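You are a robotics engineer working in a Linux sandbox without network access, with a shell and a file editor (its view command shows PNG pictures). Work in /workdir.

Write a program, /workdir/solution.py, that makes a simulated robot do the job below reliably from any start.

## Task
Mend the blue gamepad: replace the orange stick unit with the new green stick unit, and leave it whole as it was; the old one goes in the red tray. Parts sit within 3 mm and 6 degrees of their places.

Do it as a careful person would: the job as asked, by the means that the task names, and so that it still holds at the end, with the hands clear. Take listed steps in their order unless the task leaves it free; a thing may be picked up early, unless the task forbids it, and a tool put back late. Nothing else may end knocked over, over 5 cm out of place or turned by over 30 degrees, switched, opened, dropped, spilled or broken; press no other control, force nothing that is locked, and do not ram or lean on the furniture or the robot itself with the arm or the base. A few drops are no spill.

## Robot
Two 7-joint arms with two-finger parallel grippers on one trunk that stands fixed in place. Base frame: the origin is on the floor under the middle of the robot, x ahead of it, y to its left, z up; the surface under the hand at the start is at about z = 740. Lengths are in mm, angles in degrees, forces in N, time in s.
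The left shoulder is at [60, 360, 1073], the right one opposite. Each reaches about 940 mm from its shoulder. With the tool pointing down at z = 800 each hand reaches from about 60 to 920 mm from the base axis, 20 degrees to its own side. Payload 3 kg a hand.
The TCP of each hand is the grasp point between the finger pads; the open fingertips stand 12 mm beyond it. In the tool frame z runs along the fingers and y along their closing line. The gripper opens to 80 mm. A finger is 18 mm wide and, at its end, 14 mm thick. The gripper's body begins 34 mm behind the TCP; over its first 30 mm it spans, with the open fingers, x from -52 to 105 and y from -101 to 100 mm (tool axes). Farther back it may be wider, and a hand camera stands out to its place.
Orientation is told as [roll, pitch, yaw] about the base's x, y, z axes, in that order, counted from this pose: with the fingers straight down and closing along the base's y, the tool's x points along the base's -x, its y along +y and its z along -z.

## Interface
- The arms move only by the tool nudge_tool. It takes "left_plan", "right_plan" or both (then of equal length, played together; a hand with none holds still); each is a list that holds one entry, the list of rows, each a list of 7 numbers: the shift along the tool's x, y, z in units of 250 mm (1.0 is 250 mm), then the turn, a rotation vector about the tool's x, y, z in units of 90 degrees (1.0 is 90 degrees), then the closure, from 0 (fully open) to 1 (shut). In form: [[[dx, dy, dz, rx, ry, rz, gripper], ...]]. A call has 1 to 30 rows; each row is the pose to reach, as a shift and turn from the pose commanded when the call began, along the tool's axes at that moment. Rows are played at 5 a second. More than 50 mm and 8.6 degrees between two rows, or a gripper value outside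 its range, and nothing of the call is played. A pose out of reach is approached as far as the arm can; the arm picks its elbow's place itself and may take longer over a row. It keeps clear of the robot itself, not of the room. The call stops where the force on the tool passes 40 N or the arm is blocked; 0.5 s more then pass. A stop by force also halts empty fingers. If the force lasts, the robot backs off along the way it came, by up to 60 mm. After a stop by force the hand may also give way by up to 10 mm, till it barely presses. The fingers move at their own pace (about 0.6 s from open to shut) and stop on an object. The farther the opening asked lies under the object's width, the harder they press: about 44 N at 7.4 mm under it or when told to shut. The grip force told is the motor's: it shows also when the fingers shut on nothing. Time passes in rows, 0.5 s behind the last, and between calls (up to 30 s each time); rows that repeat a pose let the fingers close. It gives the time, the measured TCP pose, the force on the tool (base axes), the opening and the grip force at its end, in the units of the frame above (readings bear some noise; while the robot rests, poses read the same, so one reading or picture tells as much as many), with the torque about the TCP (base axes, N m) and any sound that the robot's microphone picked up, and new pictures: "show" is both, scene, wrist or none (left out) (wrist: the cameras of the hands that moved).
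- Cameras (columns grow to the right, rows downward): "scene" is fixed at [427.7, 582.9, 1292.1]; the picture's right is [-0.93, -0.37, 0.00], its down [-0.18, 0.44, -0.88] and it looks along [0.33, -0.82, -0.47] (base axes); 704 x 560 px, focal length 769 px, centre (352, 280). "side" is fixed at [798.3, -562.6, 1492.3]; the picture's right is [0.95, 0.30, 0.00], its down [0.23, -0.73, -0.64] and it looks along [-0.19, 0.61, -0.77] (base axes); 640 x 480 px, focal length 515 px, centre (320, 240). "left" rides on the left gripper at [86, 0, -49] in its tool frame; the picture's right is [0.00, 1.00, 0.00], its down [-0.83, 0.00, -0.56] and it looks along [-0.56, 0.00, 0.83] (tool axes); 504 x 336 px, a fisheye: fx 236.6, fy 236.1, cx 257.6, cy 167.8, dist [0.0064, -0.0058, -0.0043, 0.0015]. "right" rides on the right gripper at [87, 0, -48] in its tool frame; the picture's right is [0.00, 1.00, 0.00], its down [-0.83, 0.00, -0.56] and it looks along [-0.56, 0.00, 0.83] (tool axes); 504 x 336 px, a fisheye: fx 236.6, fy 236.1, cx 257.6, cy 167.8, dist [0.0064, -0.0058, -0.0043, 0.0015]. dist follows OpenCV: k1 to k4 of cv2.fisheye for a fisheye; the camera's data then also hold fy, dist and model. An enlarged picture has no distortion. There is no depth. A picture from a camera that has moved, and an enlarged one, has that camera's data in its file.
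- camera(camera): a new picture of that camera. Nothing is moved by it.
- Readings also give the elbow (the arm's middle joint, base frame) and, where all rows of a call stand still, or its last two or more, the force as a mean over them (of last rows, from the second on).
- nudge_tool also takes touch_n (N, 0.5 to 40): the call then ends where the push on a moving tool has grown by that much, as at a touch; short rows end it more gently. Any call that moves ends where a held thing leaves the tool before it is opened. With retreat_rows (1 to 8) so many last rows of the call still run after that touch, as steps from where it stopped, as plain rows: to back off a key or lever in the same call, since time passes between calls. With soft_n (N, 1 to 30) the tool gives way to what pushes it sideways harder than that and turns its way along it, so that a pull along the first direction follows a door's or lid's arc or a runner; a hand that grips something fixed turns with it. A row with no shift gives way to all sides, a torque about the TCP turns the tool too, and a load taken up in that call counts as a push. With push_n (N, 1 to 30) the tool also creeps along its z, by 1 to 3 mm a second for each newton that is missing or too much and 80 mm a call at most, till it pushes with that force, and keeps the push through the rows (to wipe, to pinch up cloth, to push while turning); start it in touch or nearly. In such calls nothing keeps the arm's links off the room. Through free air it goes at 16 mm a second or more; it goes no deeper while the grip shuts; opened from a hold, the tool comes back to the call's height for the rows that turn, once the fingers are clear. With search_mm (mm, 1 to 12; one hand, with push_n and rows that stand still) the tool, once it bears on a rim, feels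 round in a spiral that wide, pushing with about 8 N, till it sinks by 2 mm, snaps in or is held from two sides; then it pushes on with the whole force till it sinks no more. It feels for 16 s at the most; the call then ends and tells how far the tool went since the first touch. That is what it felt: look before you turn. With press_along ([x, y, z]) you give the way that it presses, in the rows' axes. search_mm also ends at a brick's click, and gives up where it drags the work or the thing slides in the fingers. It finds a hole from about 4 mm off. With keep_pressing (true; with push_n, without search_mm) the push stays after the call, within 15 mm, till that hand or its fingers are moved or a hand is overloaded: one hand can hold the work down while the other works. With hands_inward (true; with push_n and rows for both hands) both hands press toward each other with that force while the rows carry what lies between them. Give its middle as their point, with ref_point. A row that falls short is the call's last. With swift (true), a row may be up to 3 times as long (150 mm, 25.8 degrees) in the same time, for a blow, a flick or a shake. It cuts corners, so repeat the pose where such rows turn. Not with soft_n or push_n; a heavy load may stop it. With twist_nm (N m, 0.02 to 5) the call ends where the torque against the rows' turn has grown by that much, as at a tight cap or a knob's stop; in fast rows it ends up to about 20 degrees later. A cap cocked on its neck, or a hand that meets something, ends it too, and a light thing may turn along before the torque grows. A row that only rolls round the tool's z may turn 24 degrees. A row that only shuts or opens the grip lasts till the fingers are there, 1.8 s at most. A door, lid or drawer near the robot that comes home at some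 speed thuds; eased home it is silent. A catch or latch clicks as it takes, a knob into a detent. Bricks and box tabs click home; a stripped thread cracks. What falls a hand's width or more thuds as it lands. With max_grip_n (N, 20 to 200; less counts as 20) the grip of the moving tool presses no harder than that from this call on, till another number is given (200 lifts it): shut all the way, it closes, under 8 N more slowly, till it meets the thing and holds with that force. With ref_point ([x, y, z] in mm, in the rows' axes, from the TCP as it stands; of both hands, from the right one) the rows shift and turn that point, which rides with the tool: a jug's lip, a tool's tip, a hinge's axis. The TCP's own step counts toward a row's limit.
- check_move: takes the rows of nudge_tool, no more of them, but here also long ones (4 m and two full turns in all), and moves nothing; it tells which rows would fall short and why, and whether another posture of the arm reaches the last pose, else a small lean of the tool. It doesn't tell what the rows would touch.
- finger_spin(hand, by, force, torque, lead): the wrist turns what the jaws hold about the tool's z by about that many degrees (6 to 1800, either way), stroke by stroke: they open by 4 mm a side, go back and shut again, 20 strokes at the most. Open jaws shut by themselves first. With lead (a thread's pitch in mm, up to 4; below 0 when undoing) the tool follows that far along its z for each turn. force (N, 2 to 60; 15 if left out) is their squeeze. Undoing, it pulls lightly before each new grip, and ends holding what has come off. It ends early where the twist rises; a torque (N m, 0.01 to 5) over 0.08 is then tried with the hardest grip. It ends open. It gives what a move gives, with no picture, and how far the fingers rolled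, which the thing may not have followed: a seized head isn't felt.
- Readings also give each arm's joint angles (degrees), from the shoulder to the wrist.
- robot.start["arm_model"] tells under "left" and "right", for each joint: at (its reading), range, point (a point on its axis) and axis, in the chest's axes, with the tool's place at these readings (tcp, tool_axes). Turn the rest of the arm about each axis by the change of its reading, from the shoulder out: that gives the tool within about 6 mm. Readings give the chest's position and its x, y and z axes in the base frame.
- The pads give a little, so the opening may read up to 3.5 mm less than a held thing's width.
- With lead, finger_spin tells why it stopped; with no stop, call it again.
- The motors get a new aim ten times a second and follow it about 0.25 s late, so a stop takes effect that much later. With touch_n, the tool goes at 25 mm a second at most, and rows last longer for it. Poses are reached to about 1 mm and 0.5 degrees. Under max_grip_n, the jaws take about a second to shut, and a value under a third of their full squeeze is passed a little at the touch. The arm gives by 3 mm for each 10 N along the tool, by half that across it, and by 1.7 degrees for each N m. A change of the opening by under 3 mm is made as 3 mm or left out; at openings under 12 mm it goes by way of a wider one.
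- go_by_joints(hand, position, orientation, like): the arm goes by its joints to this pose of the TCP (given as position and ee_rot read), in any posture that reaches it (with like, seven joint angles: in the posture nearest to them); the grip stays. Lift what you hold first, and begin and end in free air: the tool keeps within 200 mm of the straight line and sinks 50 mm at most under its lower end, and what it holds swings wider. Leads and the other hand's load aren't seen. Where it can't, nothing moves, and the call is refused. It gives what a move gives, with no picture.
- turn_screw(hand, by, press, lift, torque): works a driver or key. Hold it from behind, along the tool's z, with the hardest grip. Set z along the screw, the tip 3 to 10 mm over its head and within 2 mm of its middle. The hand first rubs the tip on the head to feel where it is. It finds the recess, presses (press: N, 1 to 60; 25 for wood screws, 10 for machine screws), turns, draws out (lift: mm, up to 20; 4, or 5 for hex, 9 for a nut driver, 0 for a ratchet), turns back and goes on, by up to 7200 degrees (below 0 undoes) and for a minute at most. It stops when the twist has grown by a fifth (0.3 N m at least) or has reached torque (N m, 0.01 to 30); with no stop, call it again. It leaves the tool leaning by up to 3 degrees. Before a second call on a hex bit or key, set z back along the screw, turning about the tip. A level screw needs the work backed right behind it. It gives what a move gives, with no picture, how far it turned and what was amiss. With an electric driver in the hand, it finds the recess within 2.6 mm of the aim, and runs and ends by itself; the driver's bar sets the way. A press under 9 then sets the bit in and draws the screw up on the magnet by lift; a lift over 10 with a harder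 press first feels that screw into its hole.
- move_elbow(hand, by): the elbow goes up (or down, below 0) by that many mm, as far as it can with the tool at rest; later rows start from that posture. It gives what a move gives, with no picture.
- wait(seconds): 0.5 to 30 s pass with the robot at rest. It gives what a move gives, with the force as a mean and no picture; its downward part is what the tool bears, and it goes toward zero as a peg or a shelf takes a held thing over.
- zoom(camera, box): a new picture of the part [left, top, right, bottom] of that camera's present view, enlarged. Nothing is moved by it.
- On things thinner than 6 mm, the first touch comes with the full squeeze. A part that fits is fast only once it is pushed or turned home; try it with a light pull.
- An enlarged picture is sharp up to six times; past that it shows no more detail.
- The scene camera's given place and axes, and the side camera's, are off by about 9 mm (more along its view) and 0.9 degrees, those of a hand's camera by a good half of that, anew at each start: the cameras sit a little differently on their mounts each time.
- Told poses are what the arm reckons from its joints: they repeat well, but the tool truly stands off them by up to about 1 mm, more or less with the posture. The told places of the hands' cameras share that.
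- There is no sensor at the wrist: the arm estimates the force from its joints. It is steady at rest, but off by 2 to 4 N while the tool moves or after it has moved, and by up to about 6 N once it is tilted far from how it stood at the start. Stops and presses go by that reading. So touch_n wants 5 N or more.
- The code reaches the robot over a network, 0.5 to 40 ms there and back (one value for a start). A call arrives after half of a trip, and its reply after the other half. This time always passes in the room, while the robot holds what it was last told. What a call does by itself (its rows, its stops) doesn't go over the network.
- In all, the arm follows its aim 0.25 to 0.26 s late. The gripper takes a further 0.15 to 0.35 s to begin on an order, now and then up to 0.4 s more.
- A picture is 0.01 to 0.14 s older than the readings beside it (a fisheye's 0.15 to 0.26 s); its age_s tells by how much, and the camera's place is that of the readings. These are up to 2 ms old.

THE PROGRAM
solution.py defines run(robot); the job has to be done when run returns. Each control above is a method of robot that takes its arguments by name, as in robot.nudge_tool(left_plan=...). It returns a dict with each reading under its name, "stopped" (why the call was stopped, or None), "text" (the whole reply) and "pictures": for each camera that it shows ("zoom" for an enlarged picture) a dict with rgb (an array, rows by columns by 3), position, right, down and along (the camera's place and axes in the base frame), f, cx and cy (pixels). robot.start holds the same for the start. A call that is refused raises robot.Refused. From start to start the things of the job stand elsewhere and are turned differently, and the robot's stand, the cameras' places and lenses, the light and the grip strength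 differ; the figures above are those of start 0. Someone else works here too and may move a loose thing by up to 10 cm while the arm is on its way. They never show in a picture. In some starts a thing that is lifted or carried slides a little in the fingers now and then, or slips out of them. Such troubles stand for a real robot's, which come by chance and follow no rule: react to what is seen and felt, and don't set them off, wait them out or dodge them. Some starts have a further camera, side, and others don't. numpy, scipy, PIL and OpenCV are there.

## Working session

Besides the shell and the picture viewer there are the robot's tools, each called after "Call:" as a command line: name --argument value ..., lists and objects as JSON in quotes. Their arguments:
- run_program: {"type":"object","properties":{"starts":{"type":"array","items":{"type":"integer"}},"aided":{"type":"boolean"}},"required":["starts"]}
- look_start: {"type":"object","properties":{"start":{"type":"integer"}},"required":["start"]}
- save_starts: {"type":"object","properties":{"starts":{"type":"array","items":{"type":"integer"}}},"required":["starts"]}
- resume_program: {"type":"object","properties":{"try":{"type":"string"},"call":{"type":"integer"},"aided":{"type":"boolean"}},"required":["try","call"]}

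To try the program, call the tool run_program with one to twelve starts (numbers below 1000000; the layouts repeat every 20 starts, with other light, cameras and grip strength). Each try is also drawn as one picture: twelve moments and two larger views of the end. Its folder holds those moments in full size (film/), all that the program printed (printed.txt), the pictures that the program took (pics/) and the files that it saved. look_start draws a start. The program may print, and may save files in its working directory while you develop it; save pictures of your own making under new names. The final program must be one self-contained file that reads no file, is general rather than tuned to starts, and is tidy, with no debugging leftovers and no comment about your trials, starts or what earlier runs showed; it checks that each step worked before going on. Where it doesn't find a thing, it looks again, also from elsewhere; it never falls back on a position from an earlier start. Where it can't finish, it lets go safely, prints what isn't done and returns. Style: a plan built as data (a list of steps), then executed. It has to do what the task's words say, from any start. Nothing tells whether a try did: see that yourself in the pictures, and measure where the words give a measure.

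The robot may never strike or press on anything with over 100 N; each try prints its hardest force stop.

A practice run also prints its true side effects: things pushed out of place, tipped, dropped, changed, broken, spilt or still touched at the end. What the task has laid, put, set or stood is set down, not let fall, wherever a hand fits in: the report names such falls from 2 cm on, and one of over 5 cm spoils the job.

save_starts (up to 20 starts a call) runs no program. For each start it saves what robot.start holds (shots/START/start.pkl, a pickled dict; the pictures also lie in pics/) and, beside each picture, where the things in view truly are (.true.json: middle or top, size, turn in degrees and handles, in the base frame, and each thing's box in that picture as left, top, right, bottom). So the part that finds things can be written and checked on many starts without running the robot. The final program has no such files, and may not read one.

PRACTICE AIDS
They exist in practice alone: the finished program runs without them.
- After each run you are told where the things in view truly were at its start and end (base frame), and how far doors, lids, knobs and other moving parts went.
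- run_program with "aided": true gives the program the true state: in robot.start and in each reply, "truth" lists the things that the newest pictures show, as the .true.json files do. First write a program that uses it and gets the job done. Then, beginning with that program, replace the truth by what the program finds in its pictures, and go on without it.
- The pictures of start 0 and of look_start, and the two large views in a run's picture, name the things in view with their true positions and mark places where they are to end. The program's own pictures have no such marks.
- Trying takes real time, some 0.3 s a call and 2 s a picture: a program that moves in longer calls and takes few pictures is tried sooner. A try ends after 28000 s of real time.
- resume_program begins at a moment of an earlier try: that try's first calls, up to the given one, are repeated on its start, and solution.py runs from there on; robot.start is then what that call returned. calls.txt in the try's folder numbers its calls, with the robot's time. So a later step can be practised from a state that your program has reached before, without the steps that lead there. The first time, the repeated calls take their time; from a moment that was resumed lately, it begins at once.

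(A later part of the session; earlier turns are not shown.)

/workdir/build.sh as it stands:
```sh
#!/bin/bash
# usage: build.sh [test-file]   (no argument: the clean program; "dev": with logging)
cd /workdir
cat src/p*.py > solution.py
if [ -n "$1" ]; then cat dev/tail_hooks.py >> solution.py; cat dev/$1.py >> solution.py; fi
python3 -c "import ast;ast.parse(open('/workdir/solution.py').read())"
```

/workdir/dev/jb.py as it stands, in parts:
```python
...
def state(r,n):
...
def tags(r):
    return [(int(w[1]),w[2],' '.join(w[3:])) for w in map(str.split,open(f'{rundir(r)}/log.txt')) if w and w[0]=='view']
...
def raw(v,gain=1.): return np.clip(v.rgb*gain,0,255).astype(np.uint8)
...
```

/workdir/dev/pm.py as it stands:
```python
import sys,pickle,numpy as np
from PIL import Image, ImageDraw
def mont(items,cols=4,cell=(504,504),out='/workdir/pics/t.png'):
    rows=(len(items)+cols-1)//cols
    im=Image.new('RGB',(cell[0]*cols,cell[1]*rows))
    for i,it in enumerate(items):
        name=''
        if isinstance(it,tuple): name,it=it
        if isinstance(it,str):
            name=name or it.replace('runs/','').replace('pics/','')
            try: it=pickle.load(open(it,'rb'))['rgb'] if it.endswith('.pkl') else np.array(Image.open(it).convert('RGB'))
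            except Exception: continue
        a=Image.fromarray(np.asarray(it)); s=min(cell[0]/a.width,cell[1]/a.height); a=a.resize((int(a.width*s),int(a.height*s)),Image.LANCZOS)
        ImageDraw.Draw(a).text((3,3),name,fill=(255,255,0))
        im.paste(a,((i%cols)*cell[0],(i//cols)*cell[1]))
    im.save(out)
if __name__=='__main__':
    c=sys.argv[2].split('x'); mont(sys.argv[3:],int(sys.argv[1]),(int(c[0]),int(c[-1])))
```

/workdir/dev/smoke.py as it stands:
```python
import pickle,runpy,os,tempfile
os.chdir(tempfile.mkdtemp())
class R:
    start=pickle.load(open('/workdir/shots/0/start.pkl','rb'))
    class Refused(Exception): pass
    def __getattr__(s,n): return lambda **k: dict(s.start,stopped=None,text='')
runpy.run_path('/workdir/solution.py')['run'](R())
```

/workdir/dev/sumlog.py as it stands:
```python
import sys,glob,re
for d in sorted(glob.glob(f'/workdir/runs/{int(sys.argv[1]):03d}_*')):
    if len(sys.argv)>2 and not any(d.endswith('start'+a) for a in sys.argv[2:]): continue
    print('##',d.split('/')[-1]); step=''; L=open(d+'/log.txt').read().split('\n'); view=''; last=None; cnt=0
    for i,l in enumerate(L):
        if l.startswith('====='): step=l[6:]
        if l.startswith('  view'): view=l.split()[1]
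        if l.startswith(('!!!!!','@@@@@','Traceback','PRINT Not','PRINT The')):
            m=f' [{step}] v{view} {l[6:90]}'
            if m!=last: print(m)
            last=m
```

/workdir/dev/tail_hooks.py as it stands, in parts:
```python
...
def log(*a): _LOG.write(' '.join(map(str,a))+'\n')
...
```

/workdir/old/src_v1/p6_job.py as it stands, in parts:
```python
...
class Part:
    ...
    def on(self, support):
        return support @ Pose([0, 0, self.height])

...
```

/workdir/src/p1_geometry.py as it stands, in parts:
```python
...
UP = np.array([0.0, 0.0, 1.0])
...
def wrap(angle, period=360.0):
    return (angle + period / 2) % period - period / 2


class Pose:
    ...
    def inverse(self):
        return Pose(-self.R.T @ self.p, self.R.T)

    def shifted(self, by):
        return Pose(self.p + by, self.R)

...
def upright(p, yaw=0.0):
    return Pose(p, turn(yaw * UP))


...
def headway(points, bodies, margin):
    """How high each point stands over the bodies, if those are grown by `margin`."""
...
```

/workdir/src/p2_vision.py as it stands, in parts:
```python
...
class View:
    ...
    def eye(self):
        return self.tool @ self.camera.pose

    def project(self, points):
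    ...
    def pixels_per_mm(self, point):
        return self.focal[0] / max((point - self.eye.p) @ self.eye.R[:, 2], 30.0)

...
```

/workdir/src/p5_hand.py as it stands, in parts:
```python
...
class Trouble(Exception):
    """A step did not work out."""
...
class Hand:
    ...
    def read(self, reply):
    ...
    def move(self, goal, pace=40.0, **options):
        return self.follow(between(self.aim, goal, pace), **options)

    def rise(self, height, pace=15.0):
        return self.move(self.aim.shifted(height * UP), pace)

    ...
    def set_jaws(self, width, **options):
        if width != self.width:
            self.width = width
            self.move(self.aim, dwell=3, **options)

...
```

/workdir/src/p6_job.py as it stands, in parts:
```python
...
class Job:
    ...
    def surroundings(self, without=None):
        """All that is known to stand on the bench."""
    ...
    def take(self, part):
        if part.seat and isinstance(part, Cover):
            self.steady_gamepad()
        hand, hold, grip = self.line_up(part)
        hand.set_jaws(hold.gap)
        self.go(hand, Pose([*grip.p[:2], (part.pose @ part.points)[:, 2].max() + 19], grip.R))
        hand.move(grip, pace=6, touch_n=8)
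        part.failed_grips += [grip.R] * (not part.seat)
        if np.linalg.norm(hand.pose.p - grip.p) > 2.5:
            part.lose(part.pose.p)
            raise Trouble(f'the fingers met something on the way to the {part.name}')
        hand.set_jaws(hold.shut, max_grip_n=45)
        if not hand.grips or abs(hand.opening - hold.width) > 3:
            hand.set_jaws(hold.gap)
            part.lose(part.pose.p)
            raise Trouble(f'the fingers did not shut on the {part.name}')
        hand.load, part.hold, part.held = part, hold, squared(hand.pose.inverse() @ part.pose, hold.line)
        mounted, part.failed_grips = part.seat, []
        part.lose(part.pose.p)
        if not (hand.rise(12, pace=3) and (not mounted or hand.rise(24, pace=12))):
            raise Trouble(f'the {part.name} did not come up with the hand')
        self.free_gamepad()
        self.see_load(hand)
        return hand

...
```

Call:
run_program --starts '[40,41,42,43,44,45,46,47,48,49]'

```text
start 40: the program ran to its end; ended at 394 s after 368 calls; force stops 0; side effects: none; picture: runs/030_start40/film.png
truly, at the start (base frame, mm): green stick unit middle [787.0, 112.0, 763.0], turned 38.0 degrees; black thumb grip middle [676.0, -32.0, 787.0], turned -90.0 degrees; black thumb grip middle [676.0, -67.0, 787.0], turned -90.0 degrees; stick cover middle [679.0, -50.0, 771.0], turned -90.0 degrees; mend tray top [760.0, -245.0, 750.0], turned -90.0 degrees; red tray middle [760.0, -245.0, 757.0], turned -90.0 degrees; blue gamepad middle [672.0, -50.0, 760.0], turned -90.0 degrees; brown work board middle [700.0, -50.0, 762.0], turned -90.0 degrees; blue jack plug middle [788.0, -476.0, 746.0], turned -90.0 degrees
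truly, at the end (base frame, mm): green stick unit middle [676.0, -33.0, 772.0], turned 90.0 degrees; black thumb grip middle [676.0, -33.0, 787.0], turned -90.0 degrees; black thumb grip middle [675.0, -68.0, 787.0], turned -90.0 degrees; stick cover middle [679.0, -50.0, 771.0], turned -90.0 degrees; orange stick unit middle [758.0, -243.0, 765.0], turned -90.0 degrees; mend tray top [760.0, -245.0, 750.0], turned -90.0 degrees; yellow cloth middle [649.0, 502.0, 763.0], its own corners [[647.0, 508.0, 741.0], [619.0, 407.0, 741.0], [632.0, 477.0, 800.0], [670.0, 620.0, 741.0]], 22% lying open; blue patch lead middle [654.0, -578.0, 742.0]; yellow patch lead middle [679.0, -578.0, 742.0]; white patch lead middle [704.0, -578.0, 742.0]; red patch lead middle [731.0, -578.0, 742.0]; blue jack plug middle [788.0, -476.0, 746.0], turned -90.0 degrees; green patch lead middle [758.0, -578.0, 742.0]; red tray middle [760.0, -245.0, 757.0], turned -90.0 degrees; yellow jack plug middle [816.0, -494.0, 746.0], turned -90.0 degrees
The gamepad is mended.

start 41: the program ran to its end; ended at 398 s after 438 calls; force stops 0; side effects: none; picture: runs/030_start41/film.png
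truly, at the start (base frame, mm): green stick unit middle [772.0, 44.0, 761.0], turned -172.0 degrees; black thumb grip middle [626.0, -132.0, 787.0], turned -90.0 degrees; black thumb grip middle [626.0, -167.0, 787.0], turned -90.0 degrees; stick cover middle [629.0, -150.0, 771.0], turned -90.0 degrees; mend tray top [710.0, -345.0, 750.0], turned -90.0 degrees; yellow cloth middle [599.0, 402.0, 763.0], its own corners [[597.0, 408.0, 741.0], [569.0, 307.0, 741.0], [582.0, 377.0, 800.0], [620.0, 520.0, 741.0]], 22% lying open; blue gamepad middle [622.0, -150.0, 760.0], turned -90.0 degrees; brown work board middle [650.0, -150.0, 762.0], turned -90.0 degrees; red tray middle [710.0, -345.0, 757.0], turned -90.0 degrees; blue gamepad leaflet middle [915.0, -139.0, 873.0], turned -91.0 degrees; blue jack plug middle [738.0, -576.0, 746.0], turned -90.0 degrees
truly, at the end (base frame, mm): green stick unit middle [626.0, -133.0, 772.0], turned -90.0 degrees; black thumb grip middle [626.0, -133.0, 787.0], turned -90.0 degrees; black thumb grip middle [626.0, -168.0, 787.0], turned -83.0 degrees; stick cover middle [629.0, -150.0, 771.0], turned -90.0 degrees; orange stick unit middle [709.0, -338.0, 765.0], turned -90.0 degrees; mend tray top [710.0, -345.0, 750.0], turned -90.0 degrees; yellow cloth middle [599.0, 402.0, 763.0], its own corners [[597.0, 408.0, 741.0], [569.0, 307.0, 741.0], [582.0, 377.0, 800.0], [620.0, 520.0, 741.0]], 22% lying open; red tray middle [710.0, -345.0, 757.0], turned -90.0 degrees; blue patch lead middle [604.0, -678.0, 742.0]; yellow patch lead middle [629.0, -678.0, 742.0]; blue jack plug middle [738.0, -576.0, 746.0], turned -90.0 degrees; white patch lead middle [654.0, -678.0, 742.0]; blue gamepad middle [621.0, -150.0,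 760.0], turned -90.0 degrees; red patch lead middle [681.0, -678.0, 742.0]; yellow jack plug middle [766.0, -594.0, 746.0], turned -90.0 degrees; brown work board middle [650.0, -150.0, 762.0], turned -90.0 degrees
The gamepad is mended.

start 42: the program ran to its end; ended at 397 s after 345 calls; force stops 0; side effects: none; picture: runs/030_start42/film.png
truly, at the start (base frame, mm): green stick unit middle [759.0, 45.0, 761.0], turned -22.0 degrees; black thumb grip middle [676.0, 118.0, 787.0], turned -90.0 degrees; black thumb grip middle [676.0, 83.0, 787.0], turned -90.0 degrees; stick cover middle [679.0, 100.0, 771.0], turned -90.0 degrees; mend tray top [760.0, -95.0, 750.0], turned -90.0 degrees; blue gamepad middle [672.0, 100.0, 760.0], turned -90.0 degrees; brown work board middle [700.0, 100.0, 762.0], turned -90.0 degrees; red tray middle [760.0, -95.0, 757.0], turned -90.0 degrees; blue patch lead middle [653.0, -428.0, 742.0]; yellow patch lead middle [678.0, -428.0, 742.0]
truly, at the end (base frame, mm): green stick unit middle [676.0, 117.0, 772.0], turned -90.0 degrees; black thumb grip middle [676.0, 117.0, 787.0], turned -83.0 degrees; black thumb grip middle [676.0, 82.0, 787.0], turned -90.0 degrees; stick cover middle [679.0, 100.0, 771.0], turned -90.0 degrees; orange stick unit middle [757.0, -96.0, 765.0], turned -90.0 degrees; mend tray top [760.0, -95.0, 750.0], turned -90.0 degrees; blue patch lead middle [653.0, -428.0, 742.0]; yellow patch lead middle [678.0, -428.0, 742.0]; white patch lead middle [704.0, -428.0, 742.0]; red patch lead middle [731.0, -428.0, 742.0]; yellow cloth middle [649.0, 651.0, 763.0], its own corners [[648.0, 658.0, 741.0], [619.0, 557.0, 741.0], [632.0, 627.0, 800.0], [670.0, 769.0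, 741.0]], 22% lying open; green patch lead middle [758.0, -428.0, 742.0]; blue jack plug middle [788.0, -530.0, 746.0], turned -90.0 degrees; blue jack plug middle [788.0, -326.0, 746.0], turned -90.0 degrees; yellow jack plug middle [816.0, -512.0, 746.0], turned -90.0 degrees; yellow jack plug middle [816.0, -344.0, 746.0], turned -90.0 degrees
The gamepad is mended.

start 43: the program ran to its end; ended at 452 s after 421 calls; force stops 0; side effects: none; picture: runs/030_start43/film.png
truly, at the start (base frame, mm): green stick unit middle [804.0, 178.0, 763.0], turned 61.0 degrees; black thumb grip middle [676.0, 18.0, 787.0], turned -90.0 degrees; black thumb grip middle [676.0, -17.0, 787.0], turned -90.0 degrees; stick cover middle [679.0, 0.0, 771.0], turned -90.0 degrees; mend tray top [760.0, -195.0, 750.0], turned -90.0 degrees; red tray middle [760.0, -195.0, 757.0], turned -90.0 degrees; blue gamepad middle [672.0, 0.0, 760.0], turned -90.0 degrees; brown work board middle [700.0, 0.0, 762.0], turned -90.0 degrees
truly, at the end (base frame, mm): green stick unit middle [675.0, 17.0, 772.0], turned 89.0 degrees; black thumb grip middle [675.0, 17.0, 787.0], turned 0.0 degrees; black thumb grip middle [675.0, -17.0, 787.0], turned -85.0 degrees; stick cover middle [678.0, 0.0, 771.0], turned -90.0 degrees; orange stick unit middle [757.0, -192.0, 765.0], turned -90.0 degrees; mend tray top [760.0, -195.0, 750.0], turned -90.0 degrees; blue patch lead middle [654.0, -528.0, 742.0]; yellow patch lead middle [679.0, -528.0, 742.0]; white patch lead middle [704.0, -528.0, 742.0]; red patch lead middle [731.0, -528.0, 742.0]; green patch lead middle [758.0, -528.0, 742.0]; blue jack plug middle [788.0, -426.0, 746.0], turned -90.0 degrees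; yellow jack plug middle [816.0, -444.0, 746.0], turned -90.0 degrees; red tray middle [760.0, -195.0, 757.0], turned -90.0 degrees; white jack plug middle [844.0, -462.0, 746.0], turned -90.0 degrees; blue jack plug middle [788.0, -630.0, 746.0], turned -90.0 degrees
The gamepad is mended.

start 44: the program ran to its end; ended at 434 s after 417 calls; force stops 0; side effects: none; picture: runs/030_start44/film.png
truly, at the start (base frame, mm): green stick unit middle [817.0, 111.0, 761.0], turned 168.0 degrees; black thumb grip middle [676.0, -82.0, 787.0], turned -90.0 degrees; black thumb grip middle [676.0, -117.0, 787.0], turned -90.0 degrees; stick cover middle [679.0, -100.0, 771.0], turned -90.0 degrees; mend tray top [760.0, -295.0, 750.0], turned -90.0 degrees; blue gamepad middle [672.0, -100.0, 760.0], turned -90.0 degrees; red tray middle [760.0, -295.0, 757.0], turned -90.0 degrees; brown work board middle [700.0, -100.0, 762.0], turned -90.0 degrees; yellow cloth middle [649.0, 451.0, 763.0], its own corners [[648.0, 458.0, 741.0], [619.0, 357.0, 741.0], [632.0, 427.0, 800.0], [670.0, 569.0, 741.0]], 22% lying open
truly, at the end (base frame, mm): green stick unit middle [676.0, -82.0, 772.0], turned 90.0 degrees; black thumb grip middle [677.0, -82.0, 787.0], turned -90.0 degrees; black thumb grip middle [677.0, -117.0, 787.0], turned -68.0 degrees; stick cover middle [679.0, -100.0, 771.0], turned -90.0 degrees; orange stick unit middle [758.0, -292.0, 765.0], turned -90.0 degrees; mend tray top [760.0, -295.0, 750.0], turned -90.0 degrees; yellow cloth middle [649.0, 451.0, 763.0], its own corners [[648.0, 458.0, 741.0], [619.0, 357.0, 741.0], [632.0, 427.0, 800.0], [670.0, 569.0, 741.0]], 22% lying open; blue patch lead middle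 [653.0, -628.0, 742.0]; yellow patch lead middle [678.0, -628.0, 742.0]; white patch lead middle [704.0, -628.0, 742.0]; red tray middle [760.0, -295.0, 757.0], turned -90.0 degrees; red patch lead middle [731.0, -628.0, 742.0]; blue jack plug middle [788.0, -526.0, 746.0], turned -90.0 degrees; green patch lead middle [758.0, -628.0, 742.0]; yellow jack plug middle [816.0, -544.0, 746.0], turned -90.0 degrees
The gamepad is mended.

start 45: the program ran to its end; ended at 376 s after 334 calls; force stops 0; side effects: none; picture: runs/030_start45/film.png
truly, at the start (base frame, mm): green stick unit middle [660.0, 113.0, 761.0], turned -145.0 degrees; black thumb grip middle [626.0, 18.0, 787.0], turned -90.0 degrees; black thumb grip middle [626.0, -17.0, 787.0], turned -90.0 degrees; stick cover middle [629.0, 0.0, 771.0], turned -90.0 degrees; mend tray top [710.0, -195.0, 750.0], turned -90.0 degrees; red tray middle [710.0, -195.0, 757.0], turned -90.0 degrees; blue jack plug middle [738.0, -426.0, 746.0], turned -90.0 degrees; yellow cloth middle [599.0, 552.0, 763.0], its own corners [[597.0, 558.0, 741.0], [569.0, 457.0, 741.0], [581.0, 527.0, 800.0], [620.0, 670.0, 741.0]], 22% lying open; yellow jack plug middle [766.0, -444.0, 746.0], turned -90.0 degrees; blue gamepad middle [622.0, 0.0, 760.0], turned -90.0 degrees; blue patch lead middle [604.0, -528.0, 742.0]; yellow patch lead middle [629.0, -528.0, 742.0]; brown work board middle [650.0, 0.0, 762.0], turned -90.0 degrees; white patch lead middle [654.0, -528.0, 742.0]; red patch lead middle [681.0, -528.0, 742.0]; white jack plug middle [794.0, -462.0, 746.0], turned -90.0 degrees
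truly, at the end (base frame, mm): green stick unit middle [626.0, 17.0, 772.0], turned -90.0 degrees; black thumb grip middle [626.0, 17.0, 787.0], turned -89.0 degrees; black thumb grip middle [626.0, -18.0, 787.0], turned -91.0 degrees; stick cover middle [629.0, 0.0, 771.0], turned -90.0 degrees; orange stick unit middle [707.0, -193.0, 765.0], turned -90.0 degrees; mend tray top [710.0, -195.0, 750.0], turned -90.0 degrees; yellow cloth middle [599.0, 552.0, 763.0], its own corners [[597.0, 558.0, 741.0], [569.0, 457.0, 741.0], [581.0, 527.0, 800.0], [620.0, 670.0, 741.0]], 22% lying open; blue patch lead middle [604.0, -528.0, 742.0]; yellow patch lead middle [629.0, -528.0, 742.0]; white patch lead middle [654.0, -528.0, 742.0]; red patch lead middle [681.0, -528.0, 742.0]; green patch lead middle [708.0, -528.0, 742.0]; blue jack plug middle [738.0, -426.0, 746.0], turned -90.0 degrees; yellow jack plug middle [766.0, -444.0, 746.0], turned -90.0 degrees; white jack plug middle [794.0, -462.0, 746.0], turned -90.0 degrees; red tray middle [710.0, -195.0, 757.0], turned -90.0 degrees
The gamepad is mended.

start 46: the program ran to its end; ended at 379 s after 345 calls; force stops 0; side effects: none; picture: runs/030_start46/film.png
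truly, at the start (base frame, mm): green stick unit middle [777.0, 193.0, 761.0], turned 45.0 degrees; black thumb grip middle [626.0, 68.0, 787.0], turned -90.0 degrees; black thumb grip middle [626.0, 33.0, 787.0], turned -90.0 degrees; stick cover middle [629.0, 50.0, 771.0], turned -90.0 degrees; mend tray top [710.0, -145.0, 750.0], turned -90.0 degrees; red tray middle [710.0, -145.0, 757.0], turned -90.0 degrees; blue jack plug middle [738.0, -376.0, 746.0], turned -90.0 degrees; blue patch lead middle [604.0, -478.0, 742.0]; yellow patch lead middle [629.0, -478.0, 742.0]; white patch lead middle [654.0, -478.0, 742.0]; blue gamepad middle [622.0, 50.0, 760.0], turned -90.0 degrees; yellow jack plug middle [766.0, -394.0, 746.0], turned -90.0 degrees; red patch lead middle [681.0, -478.0, 742.0]; brown work board middle [650.0, 50.0, 762.0], turned -90.0 degrees; green patch lead middle [708.0, -478.0, 742.0]; white jack plug middle [794.0, -412.0, 746.0], turned -90.0 degrees
truly, at the end (base frame, mm): green stick unit middle [626.0, 68.0, 772.0], turned 90.0 degrees; black thumb grip middle [626.0, 68.0, 787.0], turned -89.0 degrees; black thumb grip middle [626.0, 33.0, 787.0], turned -90.0 degrees; stick cover middle [629.0, 50.0, 771.0], turned -90.0 degrees; orange stick unit middle [707.0, -144.0, 765.0], turned -90.0 degrees; mend tray top [710.0, -145.0, 750.0], turned -90.0 degrees; blue patch lead middle [604.0, -478.0, 742.0]; yellow patch lead middle [629.0, -478.0, 742.0]; white patch lead middle [654.0, -478.0, 742.0]; yellow cloth middle [599.0, 602.0, 763.0], its own corners [[597.0, 608.0, 741.0], [569.0, 507.0, 741.0], [581.0, 577.0, 800.0], [620.0, 720.0, 741.0]], 22% lying open; red patch lead middle [681.0, -478.0, 742.0]; green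 patch lead middle [708.0, -478.0, 742.0]; blue jack plug middle [738.0, -376.0, 746.0], turned -90.0 degrees; yellow jack plug middle [766.0, -394.0, 746.0], turned -90.0 degrees; blue jack plug middle [738.0, -580.0, 746.0], turned -90.0 degrees; yellow jack plug middle [766.0, -562.0, 746.0], turned -90.0 degrees
The gamepad is mended.

start 47: the program ran to its end; ended at 395 s after 368 calls; force stops 0; side effects: none; picture: runs/030_start47/film.png
truly, at the start (base frame, mm): green stick unit middle [755.0, 105.0, 763.0], turned 45.0 degrees; black thumb grip middle [626.0, -82.0, 787.0], turned -90.0 degrees; black thumb grip middle [626.0, -117.0, 787.0], turned -90.0 degrees; stick cover middle [629.0, -100.0, 771.0], turned -90.0 degrees; mend tray top [710.0, -295.0, 750.0], turned -90.0 degrees; red tray middle [710.0, -295.0, 757.0], turned -90.0 degrees; blue jack plug middle [738.0, -526.0, 746.0], turned -90.0 degrees; blue patch lead middle [604.0, -628.0, 742.0]; yellow patch lead middle [629.0, -628.0, 742.0]; white patch lead middle [654.0, -628.0, 742.0]; yellow jack plug middle [766.0, -544.0, 746.0], turned -90.0 degrees; blue gamepad middle [622.0, -100.0, 760.0], turned -90.0 degrees; red patch lead middle [681.0, -628.0, 742.0]; green patch lead middle [708.0, -628.0, 742.0]; white jack plug middle [795.0, -562.0, 746.0], turned -90.0 degrees; brown work board middle [650.0, -100.0, 762.0], turned -90.0 degrees
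truly, at the end (base frame, mm): green stick unit middle [626.0, -83.0, 772.0], turned 90.0 degrees; black thumb grip middle [626.0, -83.0, 787.0], turned -97.0 degrees; black thumb grip middle [626.0, -118.0, 787.0], turned -91.0 degrees; stick cover middle [629.0, -100.0, 771.0], turned -90.0 degrees; orange stick unit middle [708.0, -294.0, 765.0], turned -90.0 degrees; mend tray top [710.0, -295.0, 750.0], turned -90.0 degrees; blue patch lead middle [604.0, -628.0, 742.0]; yellow patch lead middle [629.0, -628.0, 742.0]; red tray middle [710.0, -295.0, 757.0], turned -90.0 degrees; white patch lead middle [654.0, -628.0, 742.0]; blue jack plug middle [738.0, -526.0, 746.0], turned -90.0 degrees; red patch lead middle [681.0, -628.0, 742.0]; green patch lead middle [708.0, -628.0, 742.0]; yellow jack plug middle [766.0, -544.0, 746.0], turned -90.0 degrees; white jack plug middle [795.0, -562.0, 746.0], turned -90.0 degrees; blue gamepad middle [622.0, -100.0, 760.0], turned -90.0 degrees
The gamepad is mended.

start 48: the program ran to its end; ended at 365 s after 323 calls; force stops 0; side effects: none; picture: runs/030_start48/film.png
truly, at the start (base frame, mm): green stick unit middle [698.0, 62.0, 761.0], turned 86.0 degrees; black thumb grip middle [626.0, 68.0, 787.0], turned -90.0 degrees; black thumb grip middle [626.0, 33.0, 787.0], turned -90.0 degrees; stick cover middle [629.0, 50.0, 771.0], turned -90.0 degrees; mend tray top [710.0, -145.0, 750.0], turned -90.0 degrees; red tray middle [710.0, -145.0, 757.0], turned -90.0 degrees; blue gamepad middle [622.0, 50.0, 760.0], turned -90.0 degrees; brown work board middle [650.0, 50.0, 762.0], turned -90.0 degrees; blue jack plug middle [738.0, -376.0, 746.0], turned -90.0 degrees;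 yellow jack plug middle [766.0, -394.0, 746.0], turned -90.0 degrees; yellow cloth middle [599.0, 601.0, 763.0], its own corners [[598.0, 608.0, 741.0], [569.0, 507.0, 741.0], [582.0, 577.0, 800.0], [620.0, 719.0, 741.0]], 22% lying open; blue patch lead middle [603.0, -478.0, 742.0]; yellow patch lead middle [628.0, -478.0, 742.0]; white patch lead middle [654.0, -478.0, 742.0]; red patch lead middle [681.0, -478.0, 742.0]; white jack plug middle [794.0, -412.0, 746.0], turned -90.0 degrees
truly, at the end (base frame, mm): green stick unit middle [626.0, 67.0, 772.0], turned 90.0 degrees; black thumb grip middle [626.0, 67.0, 787.0], turned -90.0 degrees; black thumb grip middle [625.0, 32.0, 787.0], turned -90.0 degrees; stick cover middle [629.0, 50.0, 771.0], turned -90.0 degrees; orange stick unit middle [707.0, -144.0, 765.0], turned -90.0 degrees; mend tray top [710.0, -145.0, 750.0], turned -90.0 degrees; blue patch lead middle [603.0, -478.0, 742.0]; yellow patch lead middle [628.0, -478.0, 742.0]; white patch lead middle [654.0, -478.0, 742.0]; yellow cloth middle [599.0, 601.0, 763.0], its own corners [[598.0, 608.0, 741.0], [569.0, 507.0, 741.0], [582.0, 577.0, 800.0], [620.0, 719.0, 741.0]], 22% lying open; red patch lead middle [681.0, -478.0, 742.0]; green patch lead middle [708.0, -478.0, 742.0]; blue jack plug middle [738.0, -376.0, 746.0], turned -90.0 degrees; yellow jack plug middle [766.0, -394.0, 746.0], turned -90.0 degrees; blue jack plug middle [738.0, -580.0, 746.0], turned -90.0 degrees; yellow jack plug middle [766.0, -562.0, 746.0], turned -90.0 degrees
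The gamepad is mended.

start 49: the program ran to its end; ended at 416 s after 374 calls; force stops 0; side effects: none; picture: runs/030_start49/film.png
truly, at the start (base frame, mm): green stick unit middle [739.0, 257.0, 761.0], turned -125.0 degrees; black thumb grip middle [726.0, 68.0, 787.0], turned -90.0 degrees; black thumb grip middle [726.0, 33.0, 787.0], turned -90.0 degrees; stick cover middle [729.0, 50.0, 771.0], turned -90.0 degrees; mend tray top [810.0, -145.0, 750.0], turned -90.0 degrees; red tray middle [810.0, -145.0, 757.0], turned -90.0 degrees; blue gamepad middle [722.0, 50.0, 760.0], turned -90.0 degrees; brown work board middle [750.0, 50.0, 762.0], turned -90.0 degrees
truly, at the end (base frame, mm): green stick unit middle [724.0, 67.0, 772.0], turned -90.0 degrees; black thumb grip middle [724.0, 67.0, 787.0], turned -90.0 degrees; black thumb grip middle [724.0, 32.0, 787.0], turned -90.0 degrees; stick cover middle [728.0, 49.0, 771.0], turned -90.0 degrees; orange stick unit middle [806.0, -145.0, 765.0], turned -90.0 degrees; mend tray top [810.0, -145.0, 750.0], turned -90.0 degrees; blue patch lead middle [703.0, -478.0, 742.0]; yellow patch lead middle [728.0, -478.0, 742.0]; yellow cloth middle [699.0, 601.0, 763.0], its own corners [[698.0, 608.0, 741.0], [669.0, 507.0, 741.0], [682.0, 577.0, 800.0], [720.0, 719.0, 741.0]], 22% lying open; white patch lead middle [754.0, -478.0, 742.0]; red patch lead middle [781.0, -478.0, 742.0]; green patch lead middle [808.0, -478.0, 742.0]; blue jack plug middle [838.0, -376.0, 746.0], turned -90.0 degrees
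The gamepad is mended.
```

```bash
cd /workdir; mkdir -p old/src_v3; cp src/p*.py old/src_v3/; python3 dev/sumlog.py 30 | sed 's/thumb grip/th/g' | cut -c1-120; grep -c "heard: snap" runs/030*/log.txt | tr '\n' ' '; grep -h "heard" runs/030*/log.txt | grep -o "heard:[^']*" | sort | uniq -c
```

```text
## 030_start40
 [old unit tray] v65 The gamepad is mended.
## 030_start41
 [old unit tray] v65 The gamepad is mended.
## 030_start42
 [left th home] v48 the left th is no longer where it was
 [old unit tray] v66 The gamepad is mended.
## 030_start43
 [left th home] v56 the left th is not seen in its place
 [old unit tray] v75 The gamepad is mended.
## 030_start44
 [left th home] v52 the left th did not come up with the hand
 [right th home] v57 the fingers did not shut on the right th
 [old unit tray] v69 The gamepad is mended.
## 030_start45
 [old unit tray] v65 The gamepad is mended.
## 030_start46
 [old unit tray] v65 The gamepad is mended.
## 030_start47
 [old unit tray] v65 The gamepad is mended.
## 030_start48
 [old unit tray] v60 The gamepad is mended.
## 030_start49
 [old unit tray] v65 The gamepad is mended.
runs/030_start40/log.txt:1 runs/030_start41/log.txt:1 runs/030_start42/log.txt:1 runs/030_start43/log.txt:1 runs/030_start44/log.txt:1 runs/030_start45/log.txt:1 runs/030_start46/log.txt:1 runs/030_start47/log.txt:1 runs/030_start48/log.txt:1 runs/030_start49/log.txt:1      10 heard: pop
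     10 heard: snap
```

View /workdir/runs/030_start43/film.png

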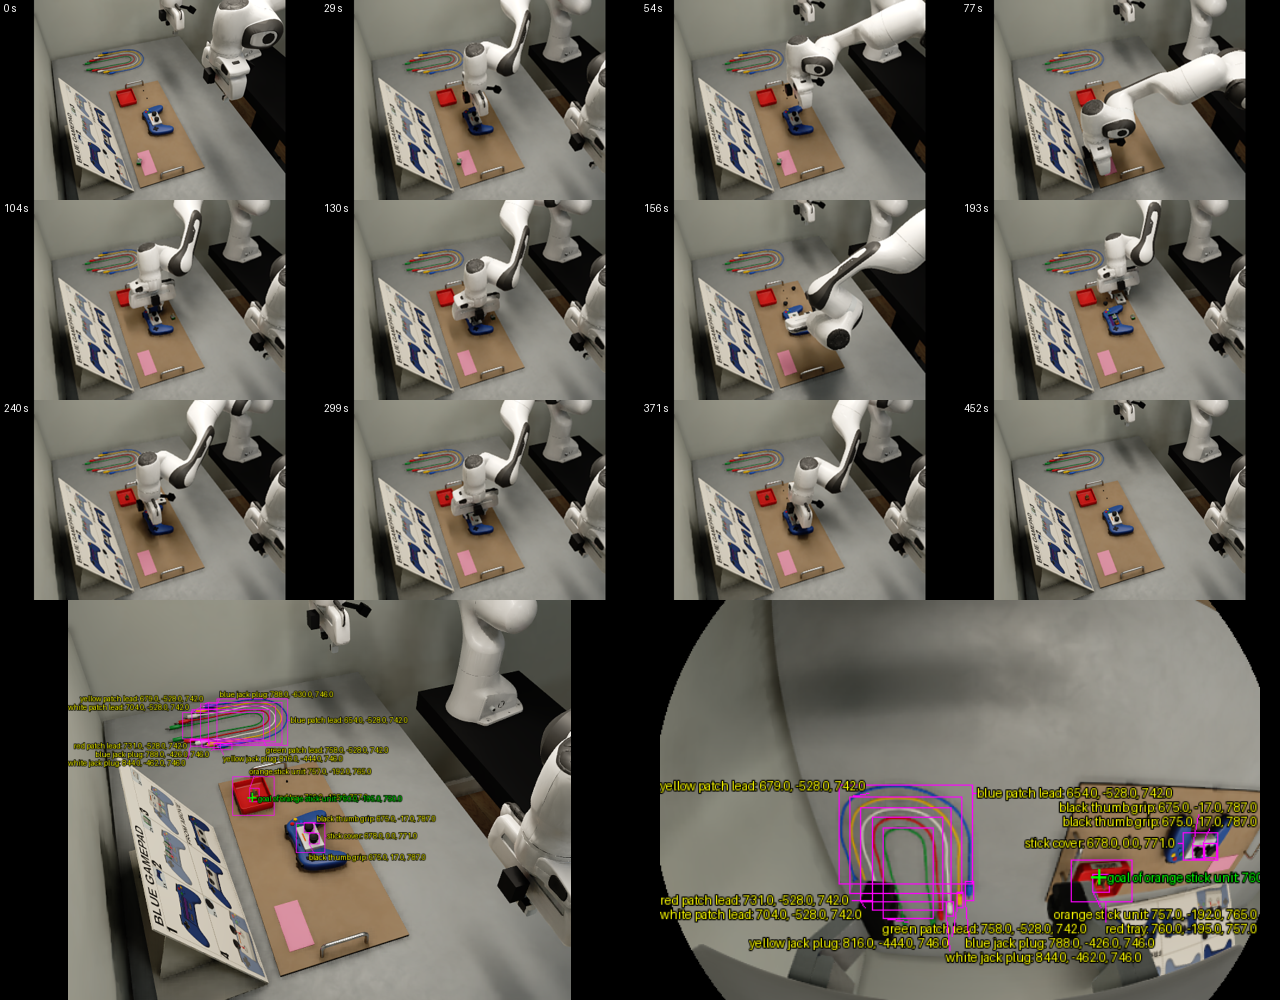

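```bash
cd /workdir; cat > /tmp/s.py <<'E'
import sys; sys.path.insert(0,'/workdir/dev')
from jb import *
rows=[]
for d in sorted(glob.glob('/workdir/runs/02[5-9]_*')):
    r=d.split('/')[-1]
    for n,side,tag in tags(r):
        if ('see_part:new_unit' in tag or 'examine:new' in tag) and n<110:
            j,h,v=state(r,n)
            ts=[t for t in v.d['truth'] if 'green stick' in t['name'] and t['centre'][2]<768]
            if not ts: continue
            t=ts[0]; e=v.eye.p-t['centre']; rows.append((wrap(np.degrees(np.arctan2(e[1],e[0]))-t['yaw']),r,n,t))
ims=[]
for a in range(-180,180,30):
    b=min(rows,key=lambda x:abs(wrap(x[0]-a))); j,h,v=state(b[1],b[2]); c=v.project(np.array(b[3]['centre'],float)); k=int(20*v.pixels_per_mm(np.array(b[3]['centre'],float)))
    x,y=c.astype(int); im=raw(v,1.3)[max(y-k,0):y+k,max(x-k,0):x+k]; ims.append((f'{b[0]:.0f}',cv2.resize(im,(300,300),interpolation=cv2.INTER_CUBIC)))
mont(ims,4,(300,300))
E
python3 /tmp/s.py
```

```text
(no output)
```

View /workdir/pics/t.png

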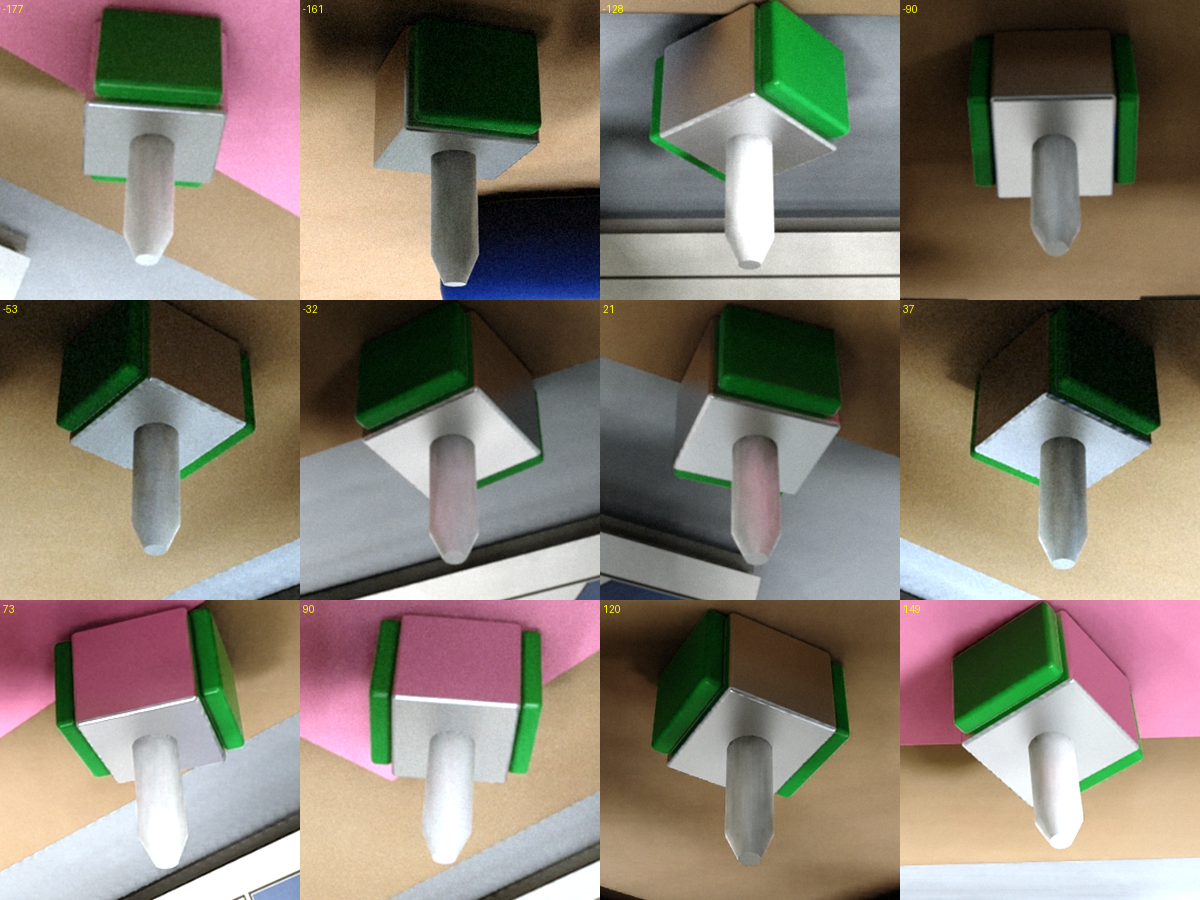

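```bash
cd /workdir; sed -n '/===== left thumb grip home/,/===== right thumb grip home/p' runs/030_start43/log.txt | grep -v "PRINT" | awk '!/^#/ || /touch_n|max_grip|push|stopped/' | cut -c1-175 | head -48; echo; grep -B6 -A3 '!!!!!' runs/030_start44/log.txt | grep -v PRINT | cut -c1-175
```

```text
===== left thumb grip home
  view 52 right see_part:left_thumb_grip<line_up
     fit 0.98/86 [ 684.7 -126.   763.3] y-0.1 t0.0   0.1s
#300 t307 r 4 [ 684.7 -126.   763.3] y90p0 err [ 0.6 -0.2  0.5] 0.3 F [-1  0  0] o 36.4 g 0.1 touch_n=8 
#301 t309 r 1 [ 684.9 -126.   763.4] y90p0 err [ 0.4 -0.1  0.5] 0.2 F [-1 -1  0] o 18.4 g 4.0 max_grip_n=45 
  view 53 right see_load:left_thumb_grip<take
     fit 0.58/57 [ 685.4 -125.   775.3] y-0.1 t1.9 held [-1.   0.1  0.5][ 1.  1. 90.]  0.1s
  view 54 right see_gamepad<put
     fit 1.00/642 [678.5  -1.  746.7] y-0.5 t0.0
  view 55 right see_load:left_thumb_grip<put
     fit 0.73/55 [675.3  17.3 810.7] y0.4 t1.1 held [-1.  -0.2  0.8][ 1.  1. 90.]  0.1s
#316 t322 r 4 [675.4  15.7 794.2] y90p-1 err [0.6 0.5 5.6] 0.3 F [-2  0 -1] o 18.4 g 3.4 touch_n=7 ['stopped in row 5 (right hand): touch']
  view 56 right see_part:left_thumb_grip<release
     fit 0.57/68 [673.4  19.  795. ] y0.0 t0.0   0.1s
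!!!!! the left thumb grip is not seen in its place
===== left thumb grip home
  view 57 right see_part:left_thumb_grip<see_from_above
     fit 0.65/68 [673.6  18.4 795. ] y-0.5 t0.0   0.1s
  view 58 right lookouts<search
  view 59 right candidates:left_thumb_grip<search
     ident 0.98/94 [675.   18.8 793. ] y-141 t52  1.0s
  view 60 right examine:left_thumb_grip<search
  view 61 right examine:left_thumb_grip<search
     ident 0.81/159 [674.6  17.  788.9] y4 t12  2.5s
     ident 0.80/159 [674.6  17.  788.9] y-7 t12  2.3s
     ident 0.83/153 [674.8  16.9 788.8] y157 t14  4.4s
  view 62 right see_part:left_thumb_grip<line_up
     fit 0.88/77 [672.9  17.  796.6] y157.0 t13.8   0.1s
#348 t370 r 4 [673.7  17.  797.2] y-0p-10 err [-0.  0. -0.] 0.1 F [-1  0  0] o 35.6 g 0.0 touch_n=8 
#349 t371 r 1 [673.7  17.  797.2] y-0p-10 err [-0.   0.   0.1] 0.2 F [-1  0  0] o 20.2 g 8.8 max_grip_n=45 
  view 63 right see_load:left_thumb_grip<take
     fit 0.98/61 [673.3  16.8 808.6] y157.0 t10.7 held [ 0.6 -0.1  0.1][   1.   -0. -157.]  0.1s
  view 64 right see_gamepad<put
     fit 0.99/642 [678.6  -1.2 746.7] y-0.5 t0.0
  view 65 right see_load:left_thumb_grip<put
     fit 0.97/61 [675.9  16.3 811.5] y-113.0 t0.3 held [ 0.9 -0.1 -0.1][   1.   -0. -157.]  0.1s
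#364 t385 r 4 [675.7  17.4 793.4] y89p0 err [0.6 0.1 1.8] 0.2 F [-1 -1  3] o 20.5 g 8.9 touch_n=7 
  view 66 right see_part:left_thumb_grip<release
     fit 0.91/67 [676.3  17.3 795. ] y-113.1 t0.0   0.1s
#371 t394 r 5 [675.8  16.5 804.5] y89p-0 err [0.1 0.5 1.9] 0.2 F [-2 -1  4] o 0.0 g 20.7 touch_n=6 
#372 t397 r 1 [675.8  16.7 805.8] y89p-0 err [ 0.6  0.5 -0.4] 0.3 F [-2 -1  8] o 0.0 g 20.5 push_n=8 
  view 67 right see_part:left_thumb_grip<seat
     fit 0.91/67 [675.7  16.6 795. ] y-0.5 t0.0   0.1s
===== right thumb grip home

  view 52 right see_part:left_thumb_grip<line_up
     fit 0.99/87 [ 684.3 -226.8  763.1] y-0.3 t0.0   0.1s
#313 t308 r 1 [ 684.3 -226.8  782.6] y90p0 err [-0.2  0.3  0.2] 0.1 F [1 0 1] o 36.0 g 0.1  
#314 t309 r 4 [ 684.3 -226.8  763.1] y90p0 err [ 0.   0.2 -0.2] 0.1 F [1 1 0] o 36.0 g 0.0 touch_n=8 
#315 t311 r 1 [ 684.3 -226.7  763. ] y90p-0 err [-0.1  0.2 -0. ] 0.1 F [1 1 0] o 19.1 g 3.0 max_grip_n=45 
#316 t312 r 5 [ 684.3 -226.7  775. ] y90p-0 err [-0.2  0.1 -5.7] 0.1 F [1 1 0] o 18.4 g 4.1  ['stopped in row 4 (right hand): the held thing left the tool; the commanded pose 
!!!!! the left thumb grip did not come up with the hand
#319 t315 r 3 [ 684.1 -226.6  785.3] y90p-0 err [0.1 0.1 0.1] 0.1 F [ 1  1 -1] o 18.7 g 2.5  
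===== left thumb grip home
--
  view 57 right see_part:right_thumb_grip<line_up
     fit 0.99/87 [ 609.3 -315.2  763. ] y-0.2 t0.0   0.1s
#351 t348 r 1 [ 609.3 -315.2  782.5] y90p0 err [-0.5 -0.1  0.1] 0.1 F [0 1 1] o 36.4 g 0.0  
#352 t350 r 4 [ 609.3 -315.2  763. ] y90p0 err [ 0.1 -0.1  0.4] 0.1 F [1 0 1] o 36.4 g 0.0 touch_n=8 
#353 t351 r 1 [ 609.4 -315.2  763.2] y90p0 err [-0.1  0.   0.6] 0.1 F [0 0 3] o 14.4 g 15.2 max_grip_n=45 ['stopped in row 2 (right hand): the held thing left the tool; the co
#354 t352 r 1 [ 609.3 -315.2  763.8] y90p0 err [ 0.1 -0.1  0. ] 0.0 F [1 0 0] o 36.4 g 0.0  
!!!!! the fingers did not shut on the right thumb grip
#357 t356 r 6 [ 609.3 -315.2  803.8] y90p0 err [-0.1 -0.3  0.2] 0.0 F [ 1  1 -1] o 36.4 g 0.0  
===== right thumb grip home
```

```bash
cd /workdir; python3 - <<'E'
p='src/p6_job.py'; s=open(p).read()
s=s.replace("""        if not (hand.rise(12, pace=3) and (not mounted or hand.rise(24, pace=12))):
            raise Trouble(f'the {part.name} did not come up with the hand')
""","""        for height, pace in ((12, 3), (36, 12))[:2 if mounted else 1]:
            if not any(hand.grips and hand.move(grip.shifted(height * UP), pace) for _ in range(2)):
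                hand.set_jaws(hold.gap)
                raise Trouble(f'the {part.name} did not come up with the hand')
""")
open(p,'w').write(s)
E
cat > dev/shove.py <<'E'

import random as _rnd
_R=[None]; _odd={}; _bp=Job.bare_place; _rel=Job.release
def _place(self,part,berth):
    usual=_bp(self,part,berth)
    if _R[0] is None: _R[0]=_rnd.Random(int(abs(self.robot.start['right_position'][0]*1000))+SEED)
    r=_R[0]
    if berth is not part.berth or _odd.get(part.name,1) is None: return usual
    if part.name not in _odd:
        for _ in range(300):
            a=r.uniform(0,6.283); d=r.uniform(40,100); p=usual.p+[d*np.cos(a),d*np.sin(a),0]
            if part.name=='cover' and (self.gamepad.inverse()@p)[0]>-100 and r.random()<0.9: continue
            pose=upright(p,r.uniform(-40,40)); pts=part.on(pose)@(part.box*[1.25,1.25,1]); pts[:,2]=self.level
            h=headway(pts,self.surroundings(part),0)
            if h.min()>-0.5:
                _odd[part.name]=(pose.shifted([0,0,-h.min()]),usual); break
        else: _odd[part.name]=None; return usual
    return _odd[part.name][0]
Job.bare_place=_place
def _release(self,hand,place):
    part=hand.load; _rel(self,hand,place)
    if _odd.get(part.name):
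        log('@@@@@ shoved',part.name,(self.gamepad.inverse()@place.p).round(0)); _later.append((part,part.on(_odd[part.name][1]))); _odd[part.name]=None
Job.release=_release
_later=[]; _b1=Job.bring
def _b2(self,name,where):
    for part,pose in list(_later):
        if part.name==name and where=='home': part.pose=pose; _later.remove((part,pose))
    return _b1(self,name,where)
Job.bring=_b2
SEED=1
E
./build.sh shove; python3 dev/smoke.py | cut -c1-60
```

```text
Not done: stand the green unit ready; take off the right thu
```

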